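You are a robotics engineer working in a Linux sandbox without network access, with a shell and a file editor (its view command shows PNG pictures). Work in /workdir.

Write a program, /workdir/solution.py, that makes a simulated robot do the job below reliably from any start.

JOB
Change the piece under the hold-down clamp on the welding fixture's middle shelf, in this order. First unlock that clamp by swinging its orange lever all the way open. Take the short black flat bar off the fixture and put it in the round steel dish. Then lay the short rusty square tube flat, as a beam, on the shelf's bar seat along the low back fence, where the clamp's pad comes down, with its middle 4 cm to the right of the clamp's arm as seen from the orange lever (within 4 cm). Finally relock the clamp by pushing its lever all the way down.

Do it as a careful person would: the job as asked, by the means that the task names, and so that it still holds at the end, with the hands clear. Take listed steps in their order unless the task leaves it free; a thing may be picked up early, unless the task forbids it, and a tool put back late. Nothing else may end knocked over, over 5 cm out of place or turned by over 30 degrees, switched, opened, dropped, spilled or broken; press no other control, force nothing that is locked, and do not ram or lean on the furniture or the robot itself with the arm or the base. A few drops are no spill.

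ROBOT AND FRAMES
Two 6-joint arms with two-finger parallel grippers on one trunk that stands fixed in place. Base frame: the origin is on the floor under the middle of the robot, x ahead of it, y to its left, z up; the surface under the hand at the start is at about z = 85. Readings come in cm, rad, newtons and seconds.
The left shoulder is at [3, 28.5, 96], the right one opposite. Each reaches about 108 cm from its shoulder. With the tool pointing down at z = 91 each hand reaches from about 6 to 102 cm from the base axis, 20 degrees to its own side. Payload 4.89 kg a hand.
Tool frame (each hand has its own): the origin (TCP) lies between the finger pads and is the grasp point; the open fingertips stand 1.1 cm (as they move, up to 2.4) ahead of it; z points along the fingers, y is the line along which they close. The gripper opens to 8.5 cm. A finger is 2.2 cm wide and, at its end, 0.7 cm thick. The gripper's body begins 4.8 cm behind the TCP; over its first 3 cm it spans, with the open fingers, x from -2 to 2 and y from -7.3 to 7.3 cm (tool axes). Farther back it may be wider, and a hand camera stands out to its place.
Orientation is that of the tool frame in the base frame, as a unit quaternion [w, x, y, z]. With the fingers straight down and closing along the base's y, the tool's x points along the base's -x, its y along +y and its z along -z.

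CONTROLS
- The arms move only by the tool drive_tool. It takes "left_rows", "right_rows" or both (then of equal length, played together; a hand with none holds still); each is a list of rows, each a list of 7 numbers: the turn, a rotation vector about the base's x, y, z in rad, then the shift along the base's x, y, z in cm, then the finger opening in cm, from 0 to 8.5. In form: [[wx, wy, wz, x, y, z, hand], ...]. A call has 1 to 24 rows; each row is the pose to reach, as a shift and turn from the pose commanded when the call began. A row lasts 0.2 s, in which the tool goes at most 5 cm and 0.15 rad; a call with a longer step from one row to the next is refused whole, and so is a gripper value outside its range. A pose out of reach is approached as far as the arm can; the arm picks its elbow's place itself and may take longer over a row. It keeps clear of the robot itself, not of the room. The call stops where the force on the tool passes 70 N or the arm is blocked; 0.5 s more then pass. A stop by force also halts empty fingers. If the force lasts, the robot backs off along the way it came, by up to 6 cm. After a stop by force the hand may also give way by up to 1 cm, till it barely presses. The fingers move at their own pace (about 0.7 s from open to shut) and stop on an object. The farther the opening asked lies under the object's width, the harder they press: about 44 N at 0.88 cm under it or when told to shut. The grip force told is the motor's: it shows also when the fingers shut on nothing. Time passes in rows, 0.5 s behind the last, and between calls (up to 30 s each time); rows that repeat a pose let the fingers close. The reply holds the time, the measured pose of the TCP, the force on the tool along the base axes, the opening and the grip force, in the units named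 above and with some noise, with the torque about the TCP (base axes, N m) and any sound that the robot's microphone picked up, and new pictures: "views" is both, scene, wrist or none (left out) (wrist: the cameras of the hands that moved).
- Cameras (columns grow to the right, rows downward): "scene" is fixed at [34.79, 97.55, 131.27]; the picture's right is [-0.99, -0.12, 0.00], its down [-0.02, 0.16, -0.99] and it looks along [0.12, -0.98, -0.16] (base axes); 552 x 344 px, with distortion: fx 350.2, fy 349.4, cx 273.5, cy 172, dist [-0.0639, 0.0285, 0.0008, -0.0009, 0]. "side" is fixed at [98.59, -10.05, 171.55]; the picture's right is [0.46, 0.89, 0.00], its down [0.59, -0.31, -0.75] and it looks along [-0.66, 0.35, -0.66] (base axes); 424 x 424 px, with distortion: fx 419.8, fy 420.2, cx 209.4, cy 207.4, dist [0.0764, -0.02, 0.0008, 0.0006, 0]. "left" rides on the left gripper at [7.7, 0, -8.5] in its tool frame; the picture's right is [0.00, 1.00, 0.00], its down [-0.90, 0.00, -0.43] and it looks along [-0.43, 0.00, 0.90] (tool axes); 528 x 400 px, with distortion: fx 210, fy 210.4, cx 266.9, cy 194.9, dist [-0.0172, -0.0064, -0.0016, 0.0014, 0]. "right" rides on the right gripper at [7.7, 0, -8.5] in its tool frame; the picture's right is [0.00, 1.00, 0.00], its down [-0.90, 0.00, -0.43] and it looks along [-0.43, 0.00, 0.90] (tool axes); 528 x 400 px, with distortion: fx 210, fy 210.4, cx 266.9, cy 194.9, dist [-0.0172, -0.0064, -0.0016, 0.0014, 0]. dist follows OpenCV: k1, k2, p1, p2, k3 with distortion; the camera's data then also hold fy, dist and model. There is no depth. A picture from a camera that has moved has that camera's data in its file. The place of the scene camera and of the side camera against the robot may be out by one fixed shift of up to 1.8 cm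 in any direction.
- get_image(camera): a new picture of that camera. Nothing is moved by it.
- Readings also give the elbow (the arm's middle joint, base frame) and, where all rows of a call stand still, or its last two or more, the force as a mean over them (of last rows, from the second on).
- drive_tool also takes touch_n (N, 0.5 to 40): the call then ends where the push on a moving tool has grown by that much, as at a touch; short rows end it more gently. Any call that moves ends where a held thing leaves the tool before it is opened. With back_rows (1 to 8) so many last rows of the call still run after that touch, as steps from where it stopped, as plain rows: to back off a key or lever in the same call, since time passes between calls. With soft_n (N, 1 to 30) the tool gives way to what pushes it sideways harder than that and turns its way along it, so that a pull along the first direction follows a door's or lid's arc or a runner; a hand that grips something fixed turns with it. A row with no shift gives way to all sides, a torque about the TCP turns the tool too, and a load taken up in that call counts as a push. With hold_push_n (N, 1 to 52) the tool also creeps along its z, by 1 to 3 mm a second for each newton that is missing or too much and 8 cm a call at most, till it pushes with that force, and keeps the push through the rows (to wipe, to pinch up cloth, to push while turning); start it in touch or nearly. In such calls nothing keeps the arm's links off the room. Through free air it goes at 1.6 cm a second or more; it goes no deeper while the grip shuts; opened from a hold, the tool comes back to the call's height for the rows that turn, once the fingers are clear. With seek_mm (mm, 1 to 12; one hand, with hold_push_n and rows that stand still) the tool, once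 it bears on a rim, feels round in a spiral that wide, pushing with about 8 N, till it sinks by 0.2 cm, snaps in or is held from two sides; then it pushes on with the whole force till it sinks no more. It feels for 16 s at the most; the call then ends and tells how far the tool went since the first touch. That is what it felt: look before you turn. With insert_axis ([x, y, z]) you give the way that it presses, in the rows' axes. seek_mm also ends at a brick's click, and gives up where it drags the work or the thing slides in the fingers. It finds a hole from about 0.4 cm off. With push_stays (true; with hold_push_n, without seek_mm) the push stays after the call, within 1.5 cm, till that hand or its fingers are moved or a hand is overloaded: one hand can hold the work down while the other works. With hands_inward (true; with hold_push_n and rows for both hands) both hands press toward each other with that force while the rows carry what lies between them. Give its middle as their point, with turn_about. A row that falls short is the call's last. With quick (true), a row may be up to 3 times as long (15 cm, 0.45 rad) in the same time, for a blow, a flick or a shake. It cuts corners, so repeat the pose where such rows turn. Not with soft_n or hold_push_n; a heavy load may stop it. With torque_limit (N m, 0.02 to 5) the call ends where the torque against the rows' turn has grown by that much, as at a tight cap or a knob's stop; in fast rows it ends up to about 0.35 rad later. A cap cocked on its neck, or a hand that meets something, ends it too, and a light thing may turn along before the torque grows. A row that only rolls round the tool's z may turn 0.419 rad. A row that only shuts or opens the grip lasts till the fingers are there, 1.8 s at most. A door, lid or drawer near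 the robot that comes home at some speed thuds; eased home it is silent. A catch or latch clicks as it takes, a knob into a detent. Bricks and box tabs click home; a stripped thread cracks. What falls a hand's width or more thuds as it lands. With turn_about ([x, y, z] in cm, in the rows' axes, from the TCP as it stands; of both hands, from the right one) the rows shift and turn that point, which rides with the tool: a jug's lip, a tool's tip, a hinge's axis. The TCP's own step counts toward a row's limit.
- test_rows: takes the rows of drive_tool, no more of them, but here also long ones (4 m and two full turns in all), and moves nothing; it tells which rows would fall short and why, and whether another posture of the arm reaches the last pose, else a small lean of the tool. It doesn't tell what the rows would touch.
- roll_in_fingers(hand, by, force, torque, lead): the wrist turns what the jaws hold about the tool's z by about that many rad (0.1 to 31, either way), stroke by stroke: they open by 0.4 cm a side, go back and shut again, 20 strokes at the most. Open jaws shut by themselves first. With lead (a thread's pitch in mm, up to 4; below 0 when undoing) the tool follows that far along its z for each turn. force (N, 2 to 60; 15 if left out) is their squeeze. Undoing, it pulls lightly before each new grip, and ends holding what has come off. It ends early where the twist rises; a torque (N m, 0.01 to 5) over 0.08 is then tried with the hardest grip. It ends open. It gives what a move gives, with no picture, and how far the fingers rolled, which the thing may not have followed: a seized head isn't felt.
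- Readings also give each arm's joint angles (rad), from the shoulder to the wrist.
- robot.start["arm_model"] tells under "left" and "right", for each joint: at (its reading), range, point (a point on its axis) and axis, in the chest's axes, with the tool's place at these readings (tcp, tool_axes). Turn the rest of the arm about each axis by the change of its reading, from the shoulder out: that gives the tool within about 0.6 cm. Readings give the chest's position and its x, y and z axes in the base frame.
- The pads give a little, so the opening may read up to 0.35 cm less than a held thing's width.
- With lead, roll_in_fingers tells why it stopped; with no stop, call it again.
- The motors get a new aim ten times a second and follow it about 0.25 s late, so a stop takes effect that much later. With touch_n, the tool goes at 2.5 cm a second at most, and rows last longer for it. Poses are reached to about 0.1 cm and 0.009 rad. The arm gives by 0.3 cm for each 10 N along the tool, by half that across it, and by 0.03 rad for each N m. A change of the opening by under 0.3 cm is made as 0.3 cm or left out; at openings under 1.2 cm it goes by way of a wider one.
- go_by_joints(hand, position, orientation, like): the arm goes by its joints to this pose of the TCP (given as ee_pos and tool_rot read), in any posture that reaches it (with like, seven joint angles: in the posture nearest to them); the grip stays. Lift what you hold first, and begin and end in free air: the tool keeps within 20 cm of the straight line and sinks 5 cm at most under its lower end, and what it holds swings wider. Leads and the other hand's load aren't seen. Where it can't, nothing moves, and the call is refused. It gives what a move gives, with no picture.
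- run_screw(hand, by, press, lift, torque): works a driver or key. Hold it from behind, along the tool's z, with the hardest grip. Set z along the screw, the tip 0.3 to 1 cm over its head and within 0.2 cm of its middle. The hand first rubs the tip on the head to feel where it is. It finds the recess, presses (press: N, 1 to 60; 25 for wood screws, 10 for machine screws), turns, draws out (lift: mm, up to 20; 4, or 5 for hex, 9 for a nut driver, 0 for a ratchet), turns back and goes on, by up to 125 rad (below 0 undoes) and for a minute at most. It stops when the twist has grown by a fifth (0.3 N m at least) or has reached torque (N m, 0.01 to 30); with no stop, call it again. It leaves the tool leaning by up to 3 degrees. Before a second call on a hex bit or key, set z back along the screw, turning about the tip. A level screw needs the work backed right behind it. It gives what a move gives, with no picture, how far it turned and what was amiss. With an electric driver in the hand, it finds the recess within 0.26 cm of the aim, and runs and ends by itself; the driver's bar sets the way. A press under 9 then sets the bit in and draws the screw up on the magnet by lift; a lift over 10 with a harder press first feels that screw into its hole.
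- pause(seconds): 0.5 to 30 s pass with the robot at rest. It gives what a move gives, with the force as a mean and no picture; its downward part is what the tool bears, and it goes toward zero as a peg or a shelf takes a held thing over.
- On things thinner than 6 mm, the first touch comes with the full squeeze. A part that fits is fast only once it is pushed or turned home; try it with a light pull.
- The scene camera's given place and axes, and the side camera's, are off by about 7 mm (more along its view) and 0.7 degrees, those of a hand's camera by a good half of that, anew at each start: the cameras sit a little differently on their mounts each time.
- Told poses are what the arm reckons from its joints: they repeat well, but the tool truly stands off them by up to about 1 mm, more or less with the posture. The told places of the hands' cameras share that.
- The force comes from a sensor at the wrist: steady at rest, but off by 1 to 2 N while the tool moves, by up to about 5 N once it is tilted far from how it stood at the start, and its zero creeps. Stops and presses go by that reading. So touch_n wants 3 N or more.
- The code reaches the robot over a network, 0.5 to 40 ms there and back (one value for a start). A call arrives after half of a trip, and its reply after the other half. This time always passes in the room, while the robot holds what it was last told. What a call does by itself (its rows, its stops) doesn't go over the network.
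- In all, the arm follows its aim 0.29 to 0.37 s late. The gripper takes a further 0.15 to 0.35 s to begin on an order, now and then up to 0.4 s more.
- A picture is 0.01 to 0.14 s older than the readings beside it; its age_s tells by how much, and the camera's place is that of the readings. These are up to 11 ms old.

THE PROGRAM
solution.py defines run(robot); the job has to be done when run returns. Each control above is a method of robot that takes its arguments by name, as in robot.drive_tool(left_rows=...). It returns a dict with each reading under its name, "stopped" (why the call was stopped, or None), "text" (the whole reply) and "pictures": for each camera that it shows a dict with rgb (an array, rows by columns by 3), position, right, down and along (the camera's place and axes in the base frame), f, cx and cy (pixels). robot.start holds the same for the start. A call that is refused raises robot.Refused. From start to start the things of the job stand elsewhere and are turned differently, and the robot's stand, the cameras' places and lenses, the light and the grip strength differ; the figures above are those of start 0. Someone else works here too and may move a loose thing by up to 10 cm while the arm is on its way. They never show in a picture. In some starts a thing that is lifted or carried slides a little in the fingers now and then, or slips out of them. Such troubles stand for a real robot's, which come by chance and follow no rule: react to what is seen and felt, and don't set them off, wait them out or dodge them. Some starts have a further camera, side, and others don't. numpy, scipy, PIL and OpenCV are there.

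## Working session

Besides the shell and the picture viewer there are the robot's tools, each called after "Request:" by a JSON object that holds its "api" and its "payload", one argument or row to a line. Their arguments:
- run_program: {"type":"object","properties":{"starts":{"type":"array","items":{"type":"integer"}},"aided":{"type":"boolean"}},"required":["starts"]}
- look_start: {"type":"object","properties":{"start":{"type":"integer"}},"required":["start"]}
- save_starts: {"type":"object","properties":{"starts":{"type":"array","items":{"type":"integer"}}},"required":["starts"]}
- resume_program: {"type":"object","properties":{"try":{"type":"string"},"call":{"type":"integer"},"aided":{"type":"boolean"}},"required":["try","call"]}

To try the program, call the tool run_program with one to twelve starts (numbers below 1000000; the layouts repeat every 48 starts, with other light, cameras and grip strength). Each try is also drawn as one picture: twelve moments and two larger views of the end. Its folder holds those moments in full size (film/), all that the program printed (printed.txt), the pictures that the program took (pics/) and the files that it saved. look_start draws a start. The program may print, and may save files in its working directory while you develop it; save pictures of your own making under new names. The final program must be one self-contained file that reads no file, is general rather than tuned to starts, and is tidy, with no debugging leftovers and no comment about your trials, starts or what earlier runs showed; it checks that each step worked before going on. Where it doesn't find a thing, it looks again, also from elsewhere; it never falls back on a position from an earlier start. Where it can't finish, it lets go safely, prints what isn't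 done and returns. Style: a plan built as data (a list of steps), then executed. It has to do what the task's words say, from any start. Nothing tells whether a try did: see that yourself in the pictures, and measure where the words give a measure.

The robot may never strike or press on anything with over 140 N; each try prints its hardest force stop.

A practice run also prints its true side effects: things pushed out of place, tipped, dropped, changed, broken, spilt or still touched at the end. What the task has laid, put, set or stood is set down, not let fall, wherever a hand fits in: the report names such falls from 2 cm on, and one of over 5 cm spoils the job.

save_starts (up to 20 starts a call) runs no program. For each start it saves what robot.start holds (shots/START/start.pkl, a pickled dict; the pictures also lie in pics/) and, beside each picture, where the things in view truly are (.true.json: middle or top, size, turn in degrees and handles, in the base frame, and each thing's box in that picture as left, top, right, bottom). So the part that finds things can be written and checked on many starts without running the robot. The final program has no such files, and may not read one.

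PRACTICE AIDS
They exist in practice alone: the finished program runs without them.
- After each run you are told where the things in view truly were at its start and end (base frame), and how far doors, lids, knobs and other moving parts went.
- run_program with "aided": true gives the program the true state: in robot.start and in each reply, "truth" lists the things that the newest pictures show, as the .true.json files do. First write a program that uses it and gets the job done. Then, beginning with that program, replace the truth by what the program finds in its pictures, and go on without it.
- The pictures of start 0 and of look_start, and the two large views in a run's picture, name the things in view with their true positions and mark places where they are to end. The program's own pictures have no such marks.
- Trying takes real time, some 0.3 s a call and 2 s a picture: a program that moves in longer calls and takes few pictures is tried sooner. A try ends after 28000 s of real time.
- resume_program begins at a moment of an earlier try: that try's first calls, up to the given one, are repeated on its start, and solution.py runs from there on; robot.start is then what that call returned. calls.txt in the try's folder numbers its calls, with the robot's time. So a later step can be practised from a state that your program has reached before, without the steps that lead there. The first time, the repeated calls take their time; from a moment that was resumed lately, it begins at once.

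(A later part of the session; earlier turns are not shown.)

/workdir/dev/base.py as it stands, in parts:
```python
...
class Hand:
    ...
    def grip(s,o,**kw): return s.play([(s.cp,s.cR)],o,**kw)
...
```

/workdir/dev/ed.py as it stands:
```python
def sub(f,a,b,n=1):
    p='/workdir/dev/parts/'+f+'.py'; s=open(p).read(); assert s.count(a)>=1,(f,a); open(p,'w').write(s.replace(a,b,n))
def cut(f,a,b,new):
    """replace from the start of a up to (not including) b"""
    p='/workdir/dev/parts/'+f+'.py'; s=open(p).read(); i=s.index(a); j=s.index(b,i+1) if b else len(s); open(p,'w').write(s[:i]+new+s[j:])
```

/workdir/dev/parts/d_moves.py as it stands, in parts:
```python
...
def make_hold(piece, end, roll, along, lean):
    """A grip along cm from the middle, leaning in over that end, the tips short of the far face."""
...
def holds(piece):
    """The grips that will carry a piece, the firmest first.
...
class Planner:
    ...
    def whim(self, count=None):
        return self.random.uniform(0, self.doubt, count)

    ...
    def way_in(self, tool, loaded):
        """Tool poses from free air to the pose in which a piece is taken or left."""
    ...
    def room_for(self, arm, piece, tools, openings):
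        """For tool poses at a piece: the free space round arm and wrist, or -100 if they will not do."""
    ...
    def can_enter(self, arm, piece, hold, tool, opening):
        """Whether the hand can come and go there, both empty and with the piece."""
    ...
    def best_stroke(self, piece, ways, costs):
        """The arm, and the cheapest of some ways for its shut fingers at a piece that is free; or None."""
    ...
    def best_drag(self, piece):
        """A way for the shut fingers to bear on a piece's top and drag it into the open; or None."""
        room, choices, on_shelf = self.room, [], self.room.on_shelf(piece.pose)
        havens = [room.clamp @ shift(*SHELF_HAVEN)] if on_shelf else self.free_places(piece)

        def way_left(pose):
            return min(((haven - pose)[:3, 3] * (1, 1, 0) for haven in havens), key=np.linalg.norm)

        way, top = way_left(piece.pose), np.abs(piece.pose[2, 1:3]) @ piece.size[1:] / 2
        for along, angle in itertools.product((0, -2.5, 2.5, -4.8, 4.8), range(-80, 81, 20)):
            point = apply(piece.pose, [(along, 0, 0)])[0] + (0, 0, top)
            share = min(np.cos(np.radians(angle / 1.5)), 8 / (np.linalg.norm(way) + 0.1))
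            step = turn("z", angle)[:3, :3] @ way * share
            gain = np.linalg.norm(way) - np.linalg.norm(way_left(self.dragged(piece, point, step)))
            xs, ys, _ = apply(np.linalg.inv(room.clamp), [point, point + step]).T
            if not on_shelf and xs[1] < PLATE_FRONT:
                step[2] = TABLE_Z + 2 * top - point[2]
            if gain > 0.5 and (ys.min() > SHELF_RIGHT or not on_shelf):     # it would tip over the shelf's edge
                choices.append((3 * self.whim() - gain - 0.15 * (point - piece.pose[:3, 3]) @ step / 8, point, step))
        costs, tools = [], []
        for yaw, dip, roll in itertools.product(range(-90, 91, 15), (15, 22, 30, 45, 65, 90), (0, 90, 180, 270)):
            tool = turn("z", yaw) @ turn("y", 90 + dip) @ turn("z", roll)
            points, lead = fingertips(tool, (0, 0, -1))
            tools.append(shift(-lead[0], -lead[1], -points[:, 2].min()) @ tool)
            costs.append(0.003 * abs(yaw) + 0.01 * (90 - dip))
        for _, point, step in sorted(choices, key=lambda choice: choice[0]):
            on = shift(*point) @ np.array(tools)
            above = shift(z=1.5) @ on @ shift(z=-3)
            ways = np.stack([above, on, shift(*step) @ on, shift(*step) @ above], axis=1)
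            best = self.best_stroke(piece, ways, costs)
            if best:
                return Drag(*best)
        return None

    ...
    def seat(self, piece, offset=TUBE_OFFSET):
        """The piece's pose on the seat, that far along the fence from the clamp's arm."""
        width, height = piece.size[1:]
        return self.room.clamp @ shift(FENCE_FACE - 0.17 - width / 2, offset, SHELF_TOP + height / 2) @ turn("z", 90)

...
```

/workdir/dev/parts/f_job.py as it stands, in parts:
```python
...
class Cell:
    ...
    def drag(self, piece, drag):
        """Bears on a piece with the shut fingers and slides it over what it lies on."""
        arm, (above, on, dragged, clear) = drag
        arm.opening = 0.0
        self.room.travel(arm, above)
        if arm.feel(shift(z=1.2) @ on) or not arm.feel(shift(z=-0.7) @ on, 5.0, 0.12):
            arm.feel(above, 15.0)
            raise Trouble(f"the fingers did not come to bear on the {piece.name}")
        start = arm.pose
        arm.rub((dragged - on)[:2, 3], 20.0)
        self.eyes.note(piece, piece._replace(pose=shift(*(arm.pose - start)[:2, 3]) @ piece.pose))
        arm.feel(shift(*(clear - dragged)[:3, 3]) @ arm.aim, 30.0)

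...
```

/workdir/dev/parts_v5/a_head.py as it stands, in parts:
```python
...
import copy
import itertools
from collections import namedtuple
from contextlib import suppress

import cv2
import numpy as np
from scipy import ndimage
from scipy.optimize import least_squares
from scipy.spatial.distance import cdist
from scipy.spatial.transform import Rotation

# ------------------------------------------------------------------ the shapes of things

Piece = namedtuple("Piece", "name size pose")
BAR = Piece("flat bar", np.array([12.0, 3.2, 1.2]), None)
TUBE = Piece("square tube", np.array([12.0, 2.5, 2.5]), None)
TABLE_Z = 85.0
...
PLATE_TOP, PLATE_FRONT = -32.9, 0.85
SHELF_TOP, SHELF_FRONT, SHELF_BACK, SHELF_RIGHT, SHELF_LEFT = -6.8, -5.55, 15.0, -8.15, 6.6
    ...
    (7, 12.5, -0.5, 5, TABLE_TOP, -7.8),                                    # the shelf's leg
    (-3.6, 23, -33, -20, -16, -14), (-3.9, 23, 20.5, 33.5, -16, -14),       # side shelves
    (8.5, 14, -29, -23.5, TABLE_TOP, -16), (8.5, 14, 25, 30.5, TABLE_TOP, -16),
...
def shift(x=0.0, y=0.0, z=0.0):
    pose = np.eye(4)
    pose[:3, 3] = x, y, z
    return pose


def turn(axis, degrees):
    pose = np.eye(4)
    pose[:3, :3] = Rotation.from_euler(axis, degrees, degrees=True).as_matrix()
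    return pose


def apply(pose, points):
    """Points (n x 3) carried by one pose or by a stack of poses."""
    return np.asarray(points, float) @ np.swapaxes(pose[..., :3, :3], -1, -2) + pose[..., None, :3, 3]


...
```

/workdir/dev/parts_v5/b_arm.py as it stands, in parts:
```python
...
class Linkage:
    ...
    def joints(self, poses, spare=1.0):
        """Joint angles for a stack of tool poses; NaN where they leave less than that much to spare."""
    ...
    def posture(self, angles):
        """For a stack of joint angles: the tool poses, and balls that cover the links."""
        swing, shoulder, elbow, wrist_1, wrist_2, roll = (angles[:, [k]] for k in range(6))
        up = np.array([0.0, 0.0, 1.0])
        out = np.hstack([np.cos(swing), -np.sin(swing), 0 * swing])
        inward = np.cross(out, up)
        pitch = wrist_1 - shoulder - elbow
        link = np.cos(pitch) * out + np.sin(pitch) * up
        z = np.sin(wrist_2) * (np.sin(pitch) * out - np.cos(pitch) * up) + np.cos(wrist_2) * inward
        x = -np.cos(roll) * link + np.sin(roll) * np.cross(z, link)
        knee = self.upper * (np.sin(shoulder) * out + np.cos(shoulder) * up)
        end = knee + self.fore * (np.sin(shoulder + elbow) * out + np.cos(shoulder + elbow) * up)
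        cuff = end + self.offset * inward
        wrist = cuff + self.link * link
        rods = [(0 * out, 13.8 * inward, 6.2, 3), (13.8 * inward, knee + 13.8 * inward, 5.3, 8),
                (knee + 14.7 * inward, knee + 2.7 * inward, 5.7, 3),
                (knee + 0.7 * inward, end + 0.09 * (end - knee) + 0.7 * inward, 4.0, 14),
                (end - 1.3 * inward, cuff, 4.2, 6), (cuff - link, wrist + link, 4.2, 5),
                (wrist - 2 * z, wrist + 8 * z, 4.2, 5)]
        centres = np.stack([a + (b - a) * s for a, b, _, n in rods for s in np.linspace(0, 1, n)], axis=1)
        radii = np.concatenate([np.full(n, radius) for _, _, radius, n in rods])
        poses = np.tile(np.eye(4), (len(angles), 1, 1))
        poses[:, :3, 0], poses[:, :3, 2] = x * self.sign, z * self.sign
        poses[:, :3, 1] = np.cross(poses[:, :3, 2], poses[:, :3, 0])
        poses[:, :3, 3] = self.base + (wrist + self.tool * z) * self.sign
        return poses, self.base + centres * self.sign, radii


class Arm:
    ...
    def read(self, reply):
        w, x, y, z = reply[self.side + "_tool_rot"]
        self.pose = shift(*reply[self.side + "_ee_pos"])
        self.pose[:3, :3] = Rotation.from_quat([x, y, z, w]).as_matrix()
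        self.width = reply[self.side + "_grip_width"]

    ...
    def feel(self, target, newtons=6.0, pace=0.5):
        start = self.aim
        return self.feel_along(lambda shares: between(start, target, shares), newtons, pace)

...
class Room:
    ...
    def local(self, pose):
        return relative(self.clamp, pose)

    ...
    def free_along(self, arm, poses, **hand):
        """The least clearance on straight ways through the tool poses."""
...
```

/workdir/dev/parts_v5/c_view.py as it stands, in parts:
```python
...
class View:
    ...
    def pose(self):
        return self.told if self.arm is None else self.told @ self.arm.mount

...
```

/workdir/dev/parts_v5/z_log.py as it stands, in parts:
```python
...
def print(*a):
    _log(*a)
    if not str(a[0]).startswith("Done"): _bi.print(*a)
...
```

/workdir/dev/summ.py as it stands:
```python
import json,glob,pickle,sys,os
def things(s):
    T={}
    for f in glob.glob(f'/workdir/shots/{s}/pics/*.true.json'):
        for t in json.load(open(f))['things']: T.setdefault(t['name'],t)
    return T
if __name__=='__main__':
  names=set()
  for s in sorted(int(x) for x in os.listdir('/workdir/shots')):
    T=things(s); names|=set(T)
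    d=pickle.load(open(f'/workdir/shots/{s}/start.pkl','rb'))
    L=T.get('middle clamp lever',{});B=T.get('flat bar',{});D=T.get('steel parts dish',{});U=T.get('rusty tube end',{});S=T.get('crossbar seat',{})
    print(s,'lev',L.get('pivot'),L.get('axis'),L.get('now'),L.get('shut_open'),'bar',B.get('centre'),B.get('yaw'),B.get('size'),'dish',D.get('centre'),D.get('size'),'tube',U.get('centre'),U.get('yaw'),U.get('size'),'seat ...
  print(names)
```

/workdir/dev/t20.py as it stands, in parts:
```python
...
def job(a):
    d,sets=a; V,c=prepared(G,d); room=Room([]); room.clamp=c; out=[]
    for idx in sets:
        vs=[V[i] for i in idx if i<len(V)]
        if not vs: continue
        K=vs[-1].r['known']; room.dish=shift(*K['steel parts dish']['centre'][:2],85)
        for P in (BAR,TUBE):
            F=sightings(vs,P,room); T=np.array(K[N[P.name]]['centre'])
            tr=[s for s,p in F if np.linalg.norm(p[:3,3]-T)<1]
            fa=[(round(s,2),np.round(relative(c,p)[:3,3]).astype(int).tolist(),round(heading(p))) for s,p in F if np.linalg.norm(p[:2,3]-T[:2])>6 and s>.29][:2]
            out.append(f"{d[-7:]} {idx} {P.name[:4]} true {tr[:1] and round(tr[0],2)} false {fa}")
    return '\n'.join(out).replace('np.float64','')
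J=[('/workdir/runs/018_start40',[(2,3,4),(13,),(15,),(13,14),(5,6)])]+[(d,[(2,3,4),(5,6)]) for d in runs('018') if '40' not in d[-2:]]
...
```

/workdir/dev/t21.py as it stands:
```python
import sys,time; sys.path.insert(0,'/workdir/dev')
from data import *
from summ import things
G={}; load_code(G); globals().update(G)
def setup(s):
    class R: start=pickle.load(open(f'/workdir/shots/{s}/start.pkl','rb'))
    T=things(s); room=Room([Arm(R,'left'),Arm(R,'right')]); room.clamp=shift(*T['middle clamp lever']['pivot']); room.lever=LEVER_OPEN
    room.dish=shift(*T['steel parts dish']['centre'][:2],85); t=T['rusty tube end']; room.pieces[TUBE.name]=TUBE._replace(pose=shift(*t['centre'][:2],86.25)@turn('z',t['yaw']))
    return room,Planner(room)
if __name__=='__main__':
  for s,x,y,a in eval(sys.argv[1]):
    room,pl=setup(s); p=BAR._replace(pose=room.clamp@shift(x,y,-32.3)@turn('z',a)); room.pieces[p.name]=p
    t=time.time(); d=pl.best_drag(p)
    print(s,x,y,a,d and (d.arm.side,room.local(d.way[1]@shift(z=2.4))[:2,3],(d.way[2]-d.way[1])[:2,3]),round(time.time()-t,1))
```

```bash
cd /workdir/dev && export OMP_NUM_THREADS=1 OPENBLAS_NUM_THREADS=1 && python - <<'E'
from ed import *
sub('b_arm',"""                (knee + 0.7 * inward, end + 0.09 * (end - knee) + 0.7 * inward, 4.0, 14),
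                (end - 1.3 * inward, cuff, 4.2, 6), (cuff - link, wrist + link, 4.2, 5),
                (wrist - 2 * z, wrist + 8 * z, 4.2, 5)]""","""                (knee + 0.7 * inward, end + 0.7 * inward, 4.0, 14), (end - 2 * inward, end + 2 * inward, 6.5, 2),
                (end + 5 * inward, cuff, 4.2, 4), (cuff - link, wrist + link, 4.2, 5),
                (wrist - 2 * z, wrist + 8 * z, 4.2, 5)]""")
E
cat mock.py; cat t30.py t31.py
```

```text
"""Kinematic stand-in for the robot: tests planning and routing offline."""
import pickle,sys,time,os,io,contextlib,subprocess
import numpy as np
sys.path.insert(0,'/workdir/dev')
from summ import things
SRC=''.join(open(f'/workdir/dev/parts/{p}.py').read() for p in ['a_head','b_arm','c_view','d_moves','e_eyes','f_job','z_log','z_oracle'])
SRC='CLEAR, FAINT = 0.36, 0.21\n'+SRC.replace('_pk.dump(','(lambda *a:0)(').replace('open(f"view_{_N[0]:03d}.pkl", "wb")','0').replace('"log.txt"','_LOGF')
def trial(s,seed=None,kind=None):
    G={'_LOGF':f'/tmp/mock_{s}_{seed}.txt'}
    if os.path.exists(G['_LOGF']): os.remove(G['_LOGF'])
    exec(compile(SRC,'mocksrc','exec'),G); globals().update({k:G[k] for k in 'shift turn apply relative heading gap corners resting BAR TUBE Rotation Linkage box_distance piece_balls ball_distance'.split()})
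    rng=np.random.default_rng([s,seed or 0])
    class M:
        class Refused(Exception): pass
        def __init__(m):
            m.start=pickle.load(open(f'/workdir/shots/{s}/start.pkl','rb')); T=things(s)
            m.C=shift(*T['middle clamp lever']['pivot']); m.lever=0.; m.dish=np.array(T['steel parts dish']['centre'],float); t=T['rusty tube end']
            m.P={'flat bar':BAR._replace(pose=m.C@shift(9.1,-3.8,-6.2)@turn('z',90)),'rusty tube end':TUBE._replace(pose=shift(*t['centre'][:2],86.25)@turn('z',t['yaw']))}
            m.pose={};m.w={};m.held={};m.clock=0;m.ev=[];m.L={k:Linkage(m.start,k) for k in('left','right')}
            for k in m.L:
                w,x,y,z=m.start[k+'_tool_rot']; p=shift(*m.start[k+'_ee_pos']); p[:3,:3]=Rotation.from_quat([x,y,z,w]).as_matrix(); m.pose[k]=p; m.w[k]=8.5; m.held[k]=None
            m.todo=kind; m.slip_at=rng.uniform(0,1)
        def loc(m,p): return relative(m.C,p)
        def support(m,p):
            l=m.loc(p.pose)[:3,3]
            if l[2]>-9 and -5.5<l[0]<15 and -8.4<l[1]<6.2: return 112.3
            if np.hypot(*(p.pose[:2,3]-m.dish[:2]))<2: return 86.8
            return 86.2 if 1<l[0]<20 and -44<l[1]<48 else 85.
        def settle(m,n):
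            p=m.P[n]; q=p._replace(pose=shift(*p.pose[:3,3])@turn('z',heading(p.pose))); m.P[n]=q._replace(pose=resting(q,q.pose,m.support(q)))
        def scatter(m,n):
            q=m.P[n]
            for _ in range(200):
                m.P[n]=q._replace(pose=shift(*rng.normal(0,2.5,2))@shift(*q.pose[:3,3])@turn('z',heading(q.pose)+rng.normal(0,35))); m.settle(n)
                b=piece_balls(m.P[n]); l=apply(np.linalg.inv(m.C),b[:,:3])
                if (box_distance(l,G['FIXTURE_BOXES'][2:]+G['OPEN_CLAMP_BOXES'])>b[:,3]*.75).all() and l[:,0].mean()>-28 and (np.hypot(*(b[:,:2]-m.dish[:2]).T).min()>8.3 or b[0,2]>100): return
        def free(m,p,n):
            l=apply(np.linalg.inv(m.C),corners(p))
            if m.loc(p.pose)[2,3]>-9: return l[:,0].min()>3.4 and l[:,0].max()<11.85 and -7<l[:,1].mean()<5
            b=piece_balls(p)
            return l[:,0].max()<-0.5 and l[:,0].min()>-29 and np.hypot(*(b[:,:2]-m.dish[:2]).T).min()>9.2 and all(ball_distance(b[:,:3],piece_balls(o)).min()>2 for k,o in m.P.items() if k!=n)
        def nudge(m,what):
            for _ in range(300):
                a=rng.uniform(0,7); d=shift(*rng.uniform(3,10)*np.array([np.cos(a),np.sin(a)]))
                if what=='dish':
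                    c=m.dish+d[:3,3]; l=c-m.C[:3,3]
                    if -23<l[0]<-7.7 and l[1]>-50 and np.hypot(*(piece_balls(m.P['rusty tube end'])[:,:2]-c[:2]).T).min()>9.2: m.dish=c; m.ev.append(f'dish->{np.round(l[:2])}'); return
                else:
                    p=m.P[what]; q=p._replace(pose=d@p.pose@turn('z',rng.uniform(-25,25)*(what!='flat bar' or .3)))
                    if m.free(q,what): m.P[what]=q; m.ev.append(f'{what}->{np.round(m.loc(q.pose)[:2,3],1)} {heading(q.pose):.0f}'); return
        def reply(m,stop=None):
            r={'stopped':stop,'text':'','clock':m.clock}
            for k,p in m.pose.items():
                x,y,z,w=Rotation.from_matrix(p[:3,:3]).as_quat()
                r.update({k+'_ee_pos':p[:3,3].tolist(),k+'_tool_rot':[w,x,y,z],k+'_ft_force':[0,0,0],k+'_grip_width':m.w[k],k+'_finger_force':0})
            return r
        def get_image(m,camera):
            r={'pictures':{camera:m.start['pictures'][camera]},'truth':[{'name':'middle clamp lever','pivot':m.C[:3,3],'now':m.lever},{'name':'steel parts dish','centre':m.dish}]}
            for n,p in m.P.items():
                r['truth'].append({'name':n,'centre':p.pose[:3,3],'yaw':heading(p.pose),'tilt':0,'foot_top_z':0})
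            return r
        def drive_tool(m,left_rows=None,right_rows=None,touch_n=None,**kw):
            k='left' if left_rows else 'right'; rows=np.array(left_rows or right_rows); p0=m.pose[k]; prev=p0
            if len(rows)>24: raise m.Refused('rows')
            for r in rows:
                p=shift(*p0[:3,3]+r[3:6]); p[:3,:3]=Rotation.from_rotvec(r[:3]).as_matrix()@p0[:3,:3]; m.clock+=.2
                d,a=gap(prev,p)
                if d>5 or a>8.6: raise m.Refused(f'step {d} {a}')
                prev=p; back=m.L[k].posture(m.L[k].joints(p[None],-np.inf))[0][0]
                if not gap(back,p)[0]<0.3: m.ev.append('short'); continue
                h=m.held[k]; m.pose[k]=p
                if h=='lever':
                    l=m.loc(p)[:3,3]; a=np.degrees(np.arctan2(l[2],-l[0])+np.arctan2(2.7,10.7)); m.lever=float(np.clip(a,0,58))
                    if touch_n and not -2<a<60: return m.reply('touch')
                elif h:
                    n,rel=h; q=m.P[n]._replace(pose=p@rel); m.P[n]=q; c=corners(q)
                    if touch_n and (c[:,2].min()<m.support(q)-.08 or (m.support(q)>100 and c[:,0].max()>m.C[0,3]+11.9)): return m.reply('touch')
                    if not touch_n and m.todo=='slip '+n and rng.uniform()<.04 and m.loc(q.pose)[0,3]>-28:
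                        m.todo=None; m.held[k]=None; m.w[k]=0; m.scatter(n); m.ev.append(f'slip {np.round(m.loc(m.P[n].pose)[:3,3])}'); return m.reply('left the tool')
                if not h and m.w[k]<.1 and touch_n:
                    on=getattr(m,'on',None)
                    if on and p[2,3]<on[1][2,3]+.1:
                        m.P[on[0]]=m.P[on[0]]._replace(pose=shift(*(p-on[1])[:2,3])@on[2]); continue
                    if on: m.settle(on[0]); m.on=None; continue
                    if touch_n==5:
                        for n,q in m.P.items():
                            l=apply(relative(q.pose,p),[(x,y,2.4) for x in(-1.1,1.1) for y in(-.7,.7)])
                            if (abs(l)<q.size/2).all(1).any(): m.on=(n,p,q.pose); return m.reply('touch')
                        continue
                    for n,q in m.P.items():
                        l=apply(relative(q.pose,p),[(x,y,2.4) for x in np.linspace(-1.1,1.1,9) for y in np.linspace(-.7,.7,9)]); l=l[(abs(l[:,0])<6)&(abs(l[:,1:])<q.size[1:]/2).all(1)]
                        if len(l):
                            x=l[abs(l[:,0]).argmin(),0]
                            if abs(x)<5: return m.reply('touch')
                            m.P[n]=q._replace(pose=q.pose@shift(x-6*np.sign(x)))
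                if m.todo in m.P and not h and m.lever+(m.todo!='flat bar')*(m.loc(m.P['flat bar'].pose)[2,3]>-9)*-99>50 and np.linalg.norm(p[:3,3]-m.P[m.todo].pose[:3,3])<22: m.nudge(m.todo); m.todo=None
                if m.todo=='dish' and h and h!='lever' and np.linalg.norm(p[:3,3]-m.dish)<25: m.nudge('dish'); m.todo=None
            o=rows[-1][6]; p=m.pose[k]
            if o>m.w[k]+.2:
                if m.held[k] and m.held[k]!='lever': m.settle(m.held[k][0])
                m.held[k]=None; m.w[k]=o
            elif o<m.w[k] and not m.held[k]:
                w0=m.w[k]; m.w[k]=o
                if o==0:
                    if np.linalg.norm((m.C@turn('y',m.lever)@shift(-10.5,0,-2.7))[:3,3]-p[:3,3])<1: m.held[k]='lever'; m.w[k]=1.16
                    for n,q in m.P.items():
                        g=np.stack(np.meshgrid(*[np.linspace(-a/2,a/2,int(a*4)) for a in q.size]),-1).reshape(-1,3); l=apply(relative(p,q.pose),g)
                        l=l[(abs(l[:,0])<1.1)&(l[:,2]<2.3)&(l[:,2]>-2)&(abs(l[:,1])<w0/2+.1)]
                        if len(l)>3: m.held[k]=(n,relative(p,q.pose)); m.w[k]=np.ptp(l[:,1])
            m.clock+=.5
            return m.reply()
    m=M(); t=time.time(); out=io.StringIO()
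    with contextlib.redirect_stdout(out): G['run'](m)
    b=m.P['flat bar'].pose[:3,3]; l=m.loc(m.P['rusty tube end'].pose)[:3,3]
    ok=np.hypot(*(b-m.dish)[:2])<1.6 and np.linalg.norm(l-[10.5,-4,-5.55])<1 and m.lever<1 and 'Not done' not in out.getvalue()
    msgs=[x.split(': ',1)[-1] for x in out.getvalue().splitlines()]
    from itertools import groupby
    return f"{'ok  ' if ok else 'FAIL'} {s} {seed} px{m.C[0,3]:.0f},{m.C[1,3]:.0f} {kind} {sorted(set(m.ev))} {[f'{len(list(g))}x {k}' for k,g in groupby(msgs[:-1])]} {msgs[-1]}"
KINDS=['flat bar','rusty tube end','dish','slip flat bar','slip rusty tube end']
def _one(a):
    try: return trial(*a)
    except Exception:
        import traceback; return f'CRASH {a} '+traceback.format_exc()
if __name__=='__main__':
    from multiprocessing import Pool
    kind=sys.argv[1]; seed=int(sys.argv[2]); S=[int(a) for a in sys.argv[3:]] or range(48)
    jobs=[(s,seed,None if kind=='none' else KINDS[(s+seed)%5] if kind=='any' else KINDS[int(kind)]) for s in S]
    with Pool(2) as p:
        for r in p.imap(_one,jobs): print(r,flush=True)
"""can pieces that fell on the base plate be got back?"""
import sys; sys.path.insert(0,'/workdir/dev')
from t21 import *
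from multiprocessing import Pool
def case(k):
    rng=np.random.default_rng(k); s=int(rng.integers(48)); room,pl=setup(s); P=(BAR,TUBE)[k%3==2]
    if P is TUBE: room.pieces.clear()
    while True:
        x,y,a=rng.uniform(3,19),rng.uniform(-27,-3),rng.uniform(0,180)
        p=P._replace(pose=room.clamp@shift(x,y,PLATE_TOP+P.size[2]/2)@turn('z',a)); b=piece_balls(p)
        if (room.fixture_distance(b[:,:3],FIXTURE_BOXES[2:])>b[:,3]*.8).all(): break
    t=time.time(); res='stuck'; tr=[]
    for n in range(6):
        room.pieces[p.name]=p
        if pl.best_move(p,pl.table_spots(p)[::3]): res='ok'; break
        d=pl.best_drag(p)
        if d is None: res='none'; break
        pt=apply(d.way[1],[(0,0,2.4)])[0]; q=pl.dragged(p,pt,(d.way[2]-d.way[1])[:3,3]*(1,1,0)); l=room.local(q)
        if apply(np.linalg.inv(room.clamp),corners(p._replace(pose=q)))[:,0].max()<PLATE_FRONT: q=resting(p,q,TABLE_Z)
        p=p._replace(pose=q); tr.append((round(l[0,3]),round(l[1,3]))); pl.doubt+=.15
    return res,f"{res} k{k} s{s} px{room.clamp[0,3]:.0f} {P.name} {x:.0f},{y:.0f},{a:.0f} {tr} {time.time()-t:.0f}s"
if __name__=='__main__':
  with Pool(2) as p:
    R=[]
    for r,txt in p.imap(case,eval(sys.argv[1])):
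        R.append(r)
        if r!='ok' or len(sys.argv)>2: print(txt,flush=True)
    print({k:R.count(k) for k in set(R)})
"""can pieces that lie askew on the shelf be got back?"""
import sys; sys.path.insert(0,'/workdir/dev')
from t21 import *
from multiprocessing import Pool
def case(k):
    rng=np.random.default_rng(k); s=int(rng.integers(48)); room,pl=setup(s); P=(BAR,TUBE)[k%2]
    if P is TUBE: room.pieces.clear()
    while True:
        x,y,a=rng.uniform(4,11),rng.uniform(-8,0),90+rng.normal(0,20)
        p=P._replace(pose=room.clamp@shift(x,y,SHELF_TOP+P.size[2]/2)@turn('z',a)); b=piece_balls(p)
        if (room.fixture_distance(b[:,:3],[bx for bx in FIXTURE_BOXES if bx[5]>SHELF_TOP+.1])>b[:,3]*.8).all(): break
    t=time.time(); res='stuck'; tr=[]
    for n in range(7):
        room.pieces[p.name]=p
        spots=pl.dish_spots(p) if P is BAR else pl.seat_spots(p)
        if pl.best_move(p,spots): res='ok'; break
        dist=min(SHELF_RIGHT + 1.55 - room.local(p.pose)[1, 3], 0.0)
        push=abs(dist)>.5 and pl.best_push(p,np.clip(dist,-6,6))
        if push:
            p=p._replace(pose=shift(*(push.way[2]-push.way[1])[:3,3]*abs(dist)/(abs(dist)+2))@p.pose); tr.append('push'); continue
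        if pl.best_relay(p,spots): res='ok'; tr.append('relay'); break
        d=pl.best_drag(p)
        if d is None: res='none'; break
        pt=apply(d.way[1],[(0,0,2.4)])[0]; q=pl.dragged(p,pt,(d.way[2]-d.way[1])[:3,3]*(1,1,0)); l=room.local(q)
        p=p._replace(pose=q); tr.append((round(l[0,3],1),round(l[1,3],1),round(heading(l)))); pl.doubt+=.15
    return res,f"{res} k{k} s{s} px{room.clamp[0,3]:.0f} {P.name} {x:.1f},{y:.1f},{a:.0f} {tr} {time.time()-t:.0f}s"
if __name__=='__main__':
  with Pool(2) as p:
    R=[]
    for r,txt in p.imap(case,eval(sys.argv[1])):
        R.append(r)
        if r!='ok' or len(sys.argv)>2: print(txt,flush=True)
    print({k:R.count(k) for k in set(R)})
```

```bash
cd /workdir/dev && export OMP_NUM_THREADS=1 OPENBLAS_NUM_THREADS=1 && python - <<'E'
from ed import *
sub('d_moves',"np.abs(piece.pose[2, 1:3]) @ piece.size[1:] / 2\n","0.5 / np.abs(piece.pose[2, :3] / piece.size).max()\n")
sub('d_moves',"""            xs, ys, _ = apply(np.linalg.inv(room.clamp), [point, point + step]).T
            if not on_shelf and xs[1] < PLATE_FRONT:
                step[2] = TABLE_Z + 2 * top - point[2]
            if gain > 0.5 and (ys.min() > SHELF_RIGHT or not on_shelf):     # it would tip over the shelf's edge
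                choices.append((3 * self.whim() - gain - 0.15 * (point - piece.pose[:3, 3]) @ step / 8, point, step))
""","""            ends = np.array([point, point + step])
            xs, ys, _ = apply(np.linalg.inv(room.clamp), ends).T
            if not on_shelf:        # off the base plate it tips down to the table
                ends[xs < PLATE_FRONT, 2] = TABLE_Z + 2 * top
            if gain > 0.5 and (ys.min() > SHELF_RIGHT or not on_shelf):     # off the shelf it would fall
                choices.append((3 * self.whim() - gain - 0.15 * (point - piece.pose[:3, 3]) @ step / 8, *ends))
""")
sub('d_moves',"""        for _, point, step in sorted(choices, key=lambda choice: choice[0]):
            on = shift(*point) @ np.array(tools)
            above = shift(z=1.5) @ on @ shift(z=-3)
            ways = np.stack([above, on, shift(*step) @ on, shift(*step) @ above], axis=1)
            best = self.best_stroke(piece, ways, costs)
""","""        for _, *ends in sorted(choices, key=lambda choice: choice[0]):
            on = [shift(*end) @ np.array(tools) for end in ends]
            above = shift(z=2) @ on @ shift(z=-3)
            best = self.best_stroke(piece, np.stack([above[0], *on, above[1]], axis=1), costs)
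""")
sub('f_job',"if arm.feel(shift(z=1.2) @ on) or","if arm.feel(shift(z=1.8) @ on) or")
E
(time timeout 570 python mock.py none 1 > /tmp/m_none.txt) 2>&1 | grep real; grep -c "^ok" /tmp/m_none.txt; grep -v "^ok" /tmp/m_none.txt; awk '{print $4, $(NF-4), $(NF-2), $NF}' /tmp/m_none.txt | sort | awk '{printf "%s:%s/%s ", $1,$3,$4} END{print ""}'
```

```text
real	9m30.014s
4
FAIL 3 1 px85,14 None [] ['19x no hand can get at the square tube where it lies.', '1x lay the tube on the bar seat; relock the middle clamp; see that both pieces are still in place; take the hands away.'] clock 208.69999999999746 calls 116 cpu 347.9
FAIL 5 1 px75,14 None [] ['19x no hand can get at the square tube where it lies.', '1x lay the tube on the bar seat; relock the middle clamp; see that both pieces are still in place; take the hands away.'] clock 231.89999999999617 calls 118 cpu 304.5
px55,14:105/9.8 px55,19:106/9.4 px55,24:107/9.3 px65,24:107/8.7 px75,14:118/304.5 px85,14:116/347.9 
```

```bash
cd /workdir/dev && export OMP_NUM_THREADS=1 OPENBLAS_NUM_THREADS=1 && python - <<'E'
s=open('mock.py').read()
s=s.replace("open(f'/workdir/dev/parts/{p}.py')","open(f'/workdir/dev/{os.environ.get(\"PARTS\",\"parts\")}/{p}.py')")
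s=s.replace("def trial(s,seed=None,kind=None):",'''import itertools
def _edges(b):
    b=np.reshape(b,(3,2)); out=[]
    for ax in range(3):
        for c in itertools.product(*np.delete(b,ax,0)):
            t=np.arange(b[ax,0],b[ax,1]+.2,.4).clip(*b[ax]); out.append(np.insert(np.tile(c,(len(t),1)),ax,t,axis=1))
    return np.vstack(out)
EDG=np.vstack([_edges(b) for b in ((-3.3,22,-32.6,-20.4,-15.4,-14.7),(-5.55,15,-8.15,6.6,-7.6,-6.8),(-3.6,22,20.9,33.1,-15.4,-14.7))])
def housing(L,a,piv):
    sw,sh,el=a[:3]; out=np.array([np.cos(sw),-np.sin(sw),0]); up=np.array([0,0,1.]); inw=np.cross(out,up)*L.sign
    end=L.base+(L.upper*(np.sin(sh)*out+np.cos(sh)*up)+L.fore*(np.sin(sh+el)*out+np.cos(sh+el)*up))*L.sign-piv
    d=EDG-end; ax=d@inw; rad=np.linalg.norm(d-ax[:,None]*inw,axis=1); q=np.stack([rad-6.05,np.abs(ax+.3)-5],1)
    e=np.linalg.norm(np.maximum(q,0),axis=1)+np.minimum(q.max(1),0); i=e.argmin(); return round(e[i],2),EDG[i].round(1).tolist(),round(ax[i],1),round(rad[i],1)
def trial(s,seed=None,kind=None):''')
s=s.replace("h=m.held[k]; m.pose[k]=p\n","h=m.held[k]; m.pose[k]=p; m.hz=min(getattr(m,'hz',(99,)),housing(m.L[k],m.L[k].joints(p[None],-np.inf)[0],m.C[:3,3])+(k,h[0] if h else ''))\n")
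s=s.replace("{kind} {sorted","hz {m.hz if m.hz[0]<2 else str()} {kind} {sorted")
open('mock.py','w').write(s)
E
(time PARTS=parts_v5 timeout 570 python mock.py none 1 > /tmp/m_none.txt) 2>&1 | grep real; grep -c "^ok" /tmp/m_none.txt; grep -v "^ok" /tmp/m_none.txt; grep "hz (" /tmp/m_none.txt | sed 's/np.float64//g' | cut -c1-150
```

```text
real	3m1.865s
48
ok   3 1 px85,14 hz ((-0.13), [-5.6, -5.7, -7.6], (-5.0), (5.9), 'left', 'rusty tube end') None [] [] clock 287.3999999999936 calls 131 cpu 8.4
ok   5 1 px75,14 hz ((-0.25), [-5.6, -7.4, -7.6], (-5.0), (5.8), 'left', 'rusty tube end') None [] [] clock 267.5999999999946 calls 125 cpu 7.9
ok   6 1 px80,19 hz ((-0.08), [-5.6, -5.3, -7.6], (-5.0), (6.0), 'left', 'rusty tube end') None [] [] clock 304.4999999999928 calls 135 cpu 9.0
ok   13 1 px70,9 hz ((-0.27), [-5.6, -8.2, -7.6], (-4.8), (5.8), 'left', 'rusty tube end') None ['short'] [] clock 268.39999999999463 calls 129 cpu 8.
ok   18 1 px80,29 hz ((0.47), [-5.6, -4.1, -7.6], (-5.4), (6.5), 'left', 'rusty tube end') None [] [] clock 246.69999999999555 calls 121 cpu 6.3
ok   28 1 px80,19 hz ((-0.07), [-5.6, -5.3, -7.6], (-5.0), (6.0), 'left', 'rusty tube end') None [] [] clock 293.79999999999336 calls 130 cpu 11.7
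ok   36 1 px55,14 hz ((1.2), [-5.6, 6.6, -6.8], (-3.7), (7.2), 'left', '') None [] [] clock 208.59999999999724 calls 106 cpu 8.3
ok   40 1 px85,14 hz ((-0.14), [-5.6, -5.7, -7.6], (-5.0), (5.9), 'left', 'rusty tube end') None [] [] clock 293.1999999999933 calls 129 cpu 10.2
ok   46 1 px80,19 hz ((-0.08), [-5.6, -5.3, -7.6], (-5.0), (6.0), 'left', 'rusty tube end') None [] [] clock 278.4999999999941 calls 129 cpu 8.4
ok   47 1 px50,19 hz ((0.29), [-5.6, -6.5, -6.8], (-5.4), (6.3), 'left', '') None [] [] clock 268.5999999999945 calls 125 cpu 14.4
```

```bash
cd /workdir/dev && export OMP_NUM_THREADS=1 OPENBLAS_NUM_THREADS=1 && cat t21.py | head -30 && python - <<'E'
from ed import *
sub('b_arm',"""(end - 2 * inward, end + 2 * inward, 6.5, 2),
                (end + 5 * inward, cuff, 4.2, 4), (cuff - link, wrist + link, 4.2, 5),
                (wrist - 2 * z, wrist + 8 * z, 4.2, 5)]""","""(end, end + 2 * inward, 6.0, 2),
                (end + 5 * inward, cuff, 4.2, 4), (cuff - link, wrist + link, 4.2, 5),
                (wrist - 2 * z, wrist + 8 * z, 4.2, 5)]
        rim = [end - 3.8 * inward + 4.5 * (np.cos(angle) * out + np.sin(angle) * up)      # of the forearm's drum
               for angle in np.radians(np.arange(0, 360, 22.5))]
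        rods += [(spot, spot, 1.7, 1) for spot in rim]""")
sub('a_head',"(-3.6, 23, -33, -20, -16, -14), (-3.9, 23, 20.5, 33.5, -16, -14),       # side shelves","(-3.5, 23, -32.8, -20.2, -15.6, -14.2), (-3.9, 23, 20.5, 33.5, -15.6, -14.2),   # side shelves")
E
cat > t43.py <<'E'
"""which grips can seat the tube in far layouts, and with how much room"""
import sys; sys.path.insert(0,'/workdir/dev')
from t21 import *
for s in eval(sys.argv[1]):
    room,pl=setup(s); room.pieces.clear(); print('start',s,room.clamp[:2,3])
    for arm in room.arms:
      for off in (-4,-5.2,-6.2,-7):
        R=[]
        for end,roll,along,lean in itertools.product((0,180),(0,90,180,270),(3.5,4,4.5,5,5.4),(0,10,17,23,27,31,35,40,45,55,65)):
            h=make_hold(TUBE,end,roll,along,lean); tool=pl.seat(TUBE,off)@h.grip
            if tool[2,2]>.1 or pl.room_for(arm,TUBE,tool[None],(2.5,3.5))[0]<-50: continue
            f=min(room.free_along(arm,pl.way_in(tool,l),opening=3.5,fingers=False) for l in (0,1))
            if pl.can_enter(arm,TUBE,h,tool,3.5): R.append((round(f,1),along,lean,'H' if tool[2,2]>-.3 else 'V'))
        print('  ',arm.side,off,str(sorted(set(R),reverse=True)[:7]).replace('np.float64',''))
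E
python t43.py "[3,5,6,13,18,40]"
```

```text
import sys,time; sys.path.insert(0,'/workdir/dev')
from data import *
from summ import things
G={}; load_code(G); globals().update(G)
def setup(s):
    class R: start=pickle.load(open(f'/workdir/shots/{s}/start.pkl','rb'))
    T=things(s); room=Room([Arm(R,'left'),Arm(R,'right')]); room.clamp=shift(*T['middle clamp lever']['pivot']); room.lever=LEVER_OPEN
    room.dish=shift(*T['steel parts dish']['centre'][:2],85); t=T['rusty tube end']; room.pieces[TUBE.name]=TUBE._replace(pose=shift(*t['centre'][:2],86.25)@turn('z',t['yaw']))
    return room,Planner(room)
if __name__=='__main__':
  for s,x,y,a in eval(sys.argv[1]):
    room,pl=setup(s); p=BAR._replace(pose=room.clamp@shift(x,y,-32.3)@turn('z',a)); room.pieces[p.name]=p
    t=time.time(); d=pl.best_drag(p)
    print(s,x,y,a,d and (d.arm.side,room.local(d.way[1]@shift(z=2.4))[:2,3],(d.way[2]-d.way[1])[:2,3]),round(time.time()-t,1))
start 3 [84.9 13.8]
   left -4 []
   left -5.2 []
   left -6.2 []
   left -7 []
   right -4 []
   right -5.2 []
   right -6.2 []
   right -7 [((0.8), 5.4, 40, 'H'), ((0.7), 5, 40, 'H')]
start 5 [74.9 13.8]
   left -4 []
   left -5.2 []
   left -6.2 []
   left -7 []
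   right -4 []
   right -5.2 []
   right -6.2 []
   right -7 []
start 6 [79.9 18.8]
   left -4 []
   left -5.2 []
   left -6.2 []
   left -7 []
   right -4 []
   right -5.2 []
   right -6.2 []
   right -7 []
start 13 [69.9  8.8]
   left -4 []
   left -5.2 []
   left -6.2 []
   left -7 []
   right -4 []
   right -5.2 []
   right -6.2 [((0.8), 5.4, 40, 'H')]
   right -7 [((1.0), 5.4, 40, 'H'), ((0.9), 5.4, 35, 'H'), ((0.9), 5, 40, 'H'), ((0.7), 4.5, 40, 'H')]
start 18 [79.9 28.8]
   left -4 []
   left -5.2 []
   left -6.2 [((0.7), 5.4, 17, 'H')]
   left -7 [((1.1), 5, 17, 'H'), ((1.0), 5.4, 17, 'H')]
   right -4 []
   right -5.2 []
   right -6.2 []
   right -7 []
start 40 [84.9 13.8]
   left -4 []
   left -5.2 []
   left -6.2 []
   left -7 []
   right -4 []
   right -5.2 []
   right -6.2 []
   right -7 [((0.8), 5.4, 40, 'H'), ((0.7), 5, 40, 'H')]
```

```bash
cd /workdir/dev && export OMP_NUM_THREADS=1 OPENBLAS_NUM_THREADS=1 && cat > t43.py <<'E'
"""which grips can seat the tube in far layouts, and with how much room"""
import sys; sys.path.insert(0,'/workdir/dev')
from t21 import *
for s in eval(sys.argv[1]):
    room,pl=setup(s); room.pieces.clear(); print('start',s,room.clamp[:2,3])
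    for arm in room.arms:
      for off,tip in itertools.product((-4,-6.2),(0,6,12,18,25,32)):
        R=[]; spot=pl.seat(TUBE,off)@shift(0,1.25,-1.25)@turn('x',-tip)@shift(0,-1.25,1.25)
        assert tip==0 or spot[0,2]<0
        for h in holds(TUBE):
            tool=spot@h.grip; l=room.local(tool)
            if l[1,3]>off-2.4 or tool[2,2]>.6 or pl.room_for(arm,TUBE,tool[None],(2.5,3.5))[0]<-50: continue
            f=min(room.free_along(arm,pl.way_in(tool,l),opening=3.5,fingers=False) for l in (0,1))
            if pl.can_enter(arm,TUBE,h,tool,3.5): R.append((round(f,1),round(abs(h.grip[0,3]),1),round(np.degrees(np.arcsin(tool[1,2]))),'H' if tool[2,2]>-.3 else 'V'))
        if R: print('  ',arm.side,off,tip,len(set(R)),str(sorted(set(R),reverse=True)[:5]).replace('np.float64',''))
E
python t43.py "[3,5,6]" > /tmp/a.txt & python t43.py "[13,18,11]" > /tmp/b.txt; wait; cat /tmp/a.txt /tmp/b.txt
```

```text
start 3 [84.9 13.8]
   right -6.2 32 1 [((1.7), (5.0), 27, 'V')]
start 5 [74.9 13.8]
   left -6.2 6 1 [((0.9), (5.0), 23, 'H')]
   right -4 25 1 [((1.7), (5.0), 23, 'V')]
   right -6.2 25 11 [((1.8), (3.5), 23, 'V'), ((1.8), (3.0), 23, 'V'), ((1.7), (4.5), 20, 'V'), ((1.7), (4.0), 23, 'V'), ((1.3), (4.5), 23, 'V')]
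   right -6.2 32 20 [((3.7), (4.0), 10, 'V'), ((3.6), (3.0), 23, 'V'), ((3.5), (4.5), 10, 'V'), ((3.4), (3.5), 23, 'V'), ((3.2), (5.0), 10, 'V')]
start 6 [79.9 18.8]
   left -6.2 6 3 [((1.1), (4.5), 27, 'H'), ((1.0), (5.0), 27, 'H'), ((0.9), (5.0), 23, 'H')]
   left -6.2 12 1 [((0.9), (5.0), 23, 'H')]
   left -6.2 18 1 [((0.9), (5.0), 23, 'H')]
   right -6.2 32 10 [((3.6), (3.0), 23, 'V'), ((3.4), (3.5), 23, 'V'), ((3.2), (4.0), 23, 'V'), ((3.1), (4.5), 23, 'V'), ((2.9), (5.0), 23, 'V')]
start 13 [69.9  8.8]
   left -4 12 3 [((1.3), (4.0), 0, 'V'), ((1.1), (3.5), 0, 'V'), ((0.9), (5.0), -10, 'V')]
   left -6.2 6 1 [((1.1), (5.0), -20, 'V')]
   left -6.2 12 1 [((0.8), (3.0), -10, 'V')]
   right -4 25 1 [((2.3), (5.0), 23, 'V')]
   right -6.2 25 16 [((2.4), (3.0), 23, 'V'), ((2.3), (4.5), 20, 'V'), ((2.0), (3.5), 23, 'V'), ((1.7), (5.0), 10, 'V'), ((1.6), (4.5), 10, 'V')]
   right -6.2 32 20 [((3.7), (5.0), 0, 'V'), ((3.7), (4.0), 10, 'V'), ((3.6), (4.5), 0, 'V'), ((3.6), (3.0), 23, 'V'), ((3.5), (4.5), 10, 'V')]
start 18 [79.9 28.8]
   left -6.2 6 3 [((1.6), (5.0), 27, 'H'), ((1.1), (4.5), 27, 'H'), ((0.9), (5.0), 23, 'H')]
   left -6.2 12 3 [((1.6), (5.0), 27, 'H'), ((1.1), (4.5), 27, 'H'), ((0.9), (5.0), 23, 'H')]
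   left -6.2 18 1 [((1.0), (5.0), 23, 'H')]
start 11 [69.9 18.8]
   left -4 0 4 [((1.8), (5.0), -10, 'V'), ((1.6), (4.5), -10, 'V'), ((1.3), (4.0), -10, 'V'), ((0.9), (3.5), -10, 'V')]
   left -4 6 6 [((2.5), (5.0), 0, 'V'), ((2.4), (4.5), 0, 'V'), ((1.9), (4.0), 0, 'V'), ((1.5), (3.5), 0, 'V'), ((1.2), (5.0), -10, 'V')]
   left -4 12 9 [((1.7), (5.0), 10, 'V'), ((1.7), (4.5), 10, 'V'), ((1.7), (4.0), 10, 'V'), ((1.7), (3.5), 10, 'V'), ((1.1), (5.0), 0, 'V')]
   left -6.2 0 4 [((1.8), (2.5), -10, 'V'), ((1.4), (4.5), -20, 'V'), ((1.3), (5.0), -20, 'V'), ((1.0), (4.0), -20, 'V')]
   left -6.2 6 14 [((2.6), (2.5), 0, 'V'), ((2.4), (3.0), 0, 'V'), ((2.2), (3.5), 0, 'V'), ((2.1), (4.0), -10, 'V'), ((2.0), (4.0), 0, 'V')]
   left -6.2 12 12 [((1.8), (3.5), 10, 'V'), ((1.7), (3.0), 10, 'V'), ((1.7), (2.5), 10, 'V'), ((1.5), (4.0), 10, 'V'), ((1.2), (5.0), 0, 'V')]
   right -6.2 25 4 [((0.9), (3.0), 27, 'V'), ((0.8), (5.0), 23, 'V'), ((0.7), (4.5), 23, 'V'), ((0.7), (3.5), 27, 'V')]
   right -6.2 32 20 [((3.4), (3.5), 23, 'V'), ((3.3), (3.0), 23, 'V'), ((3.2), (4.0), 23, 'V'), ((3.1), (4.5), 23, 'V'), ((2.9), (5.0), 23, 'V')]
```

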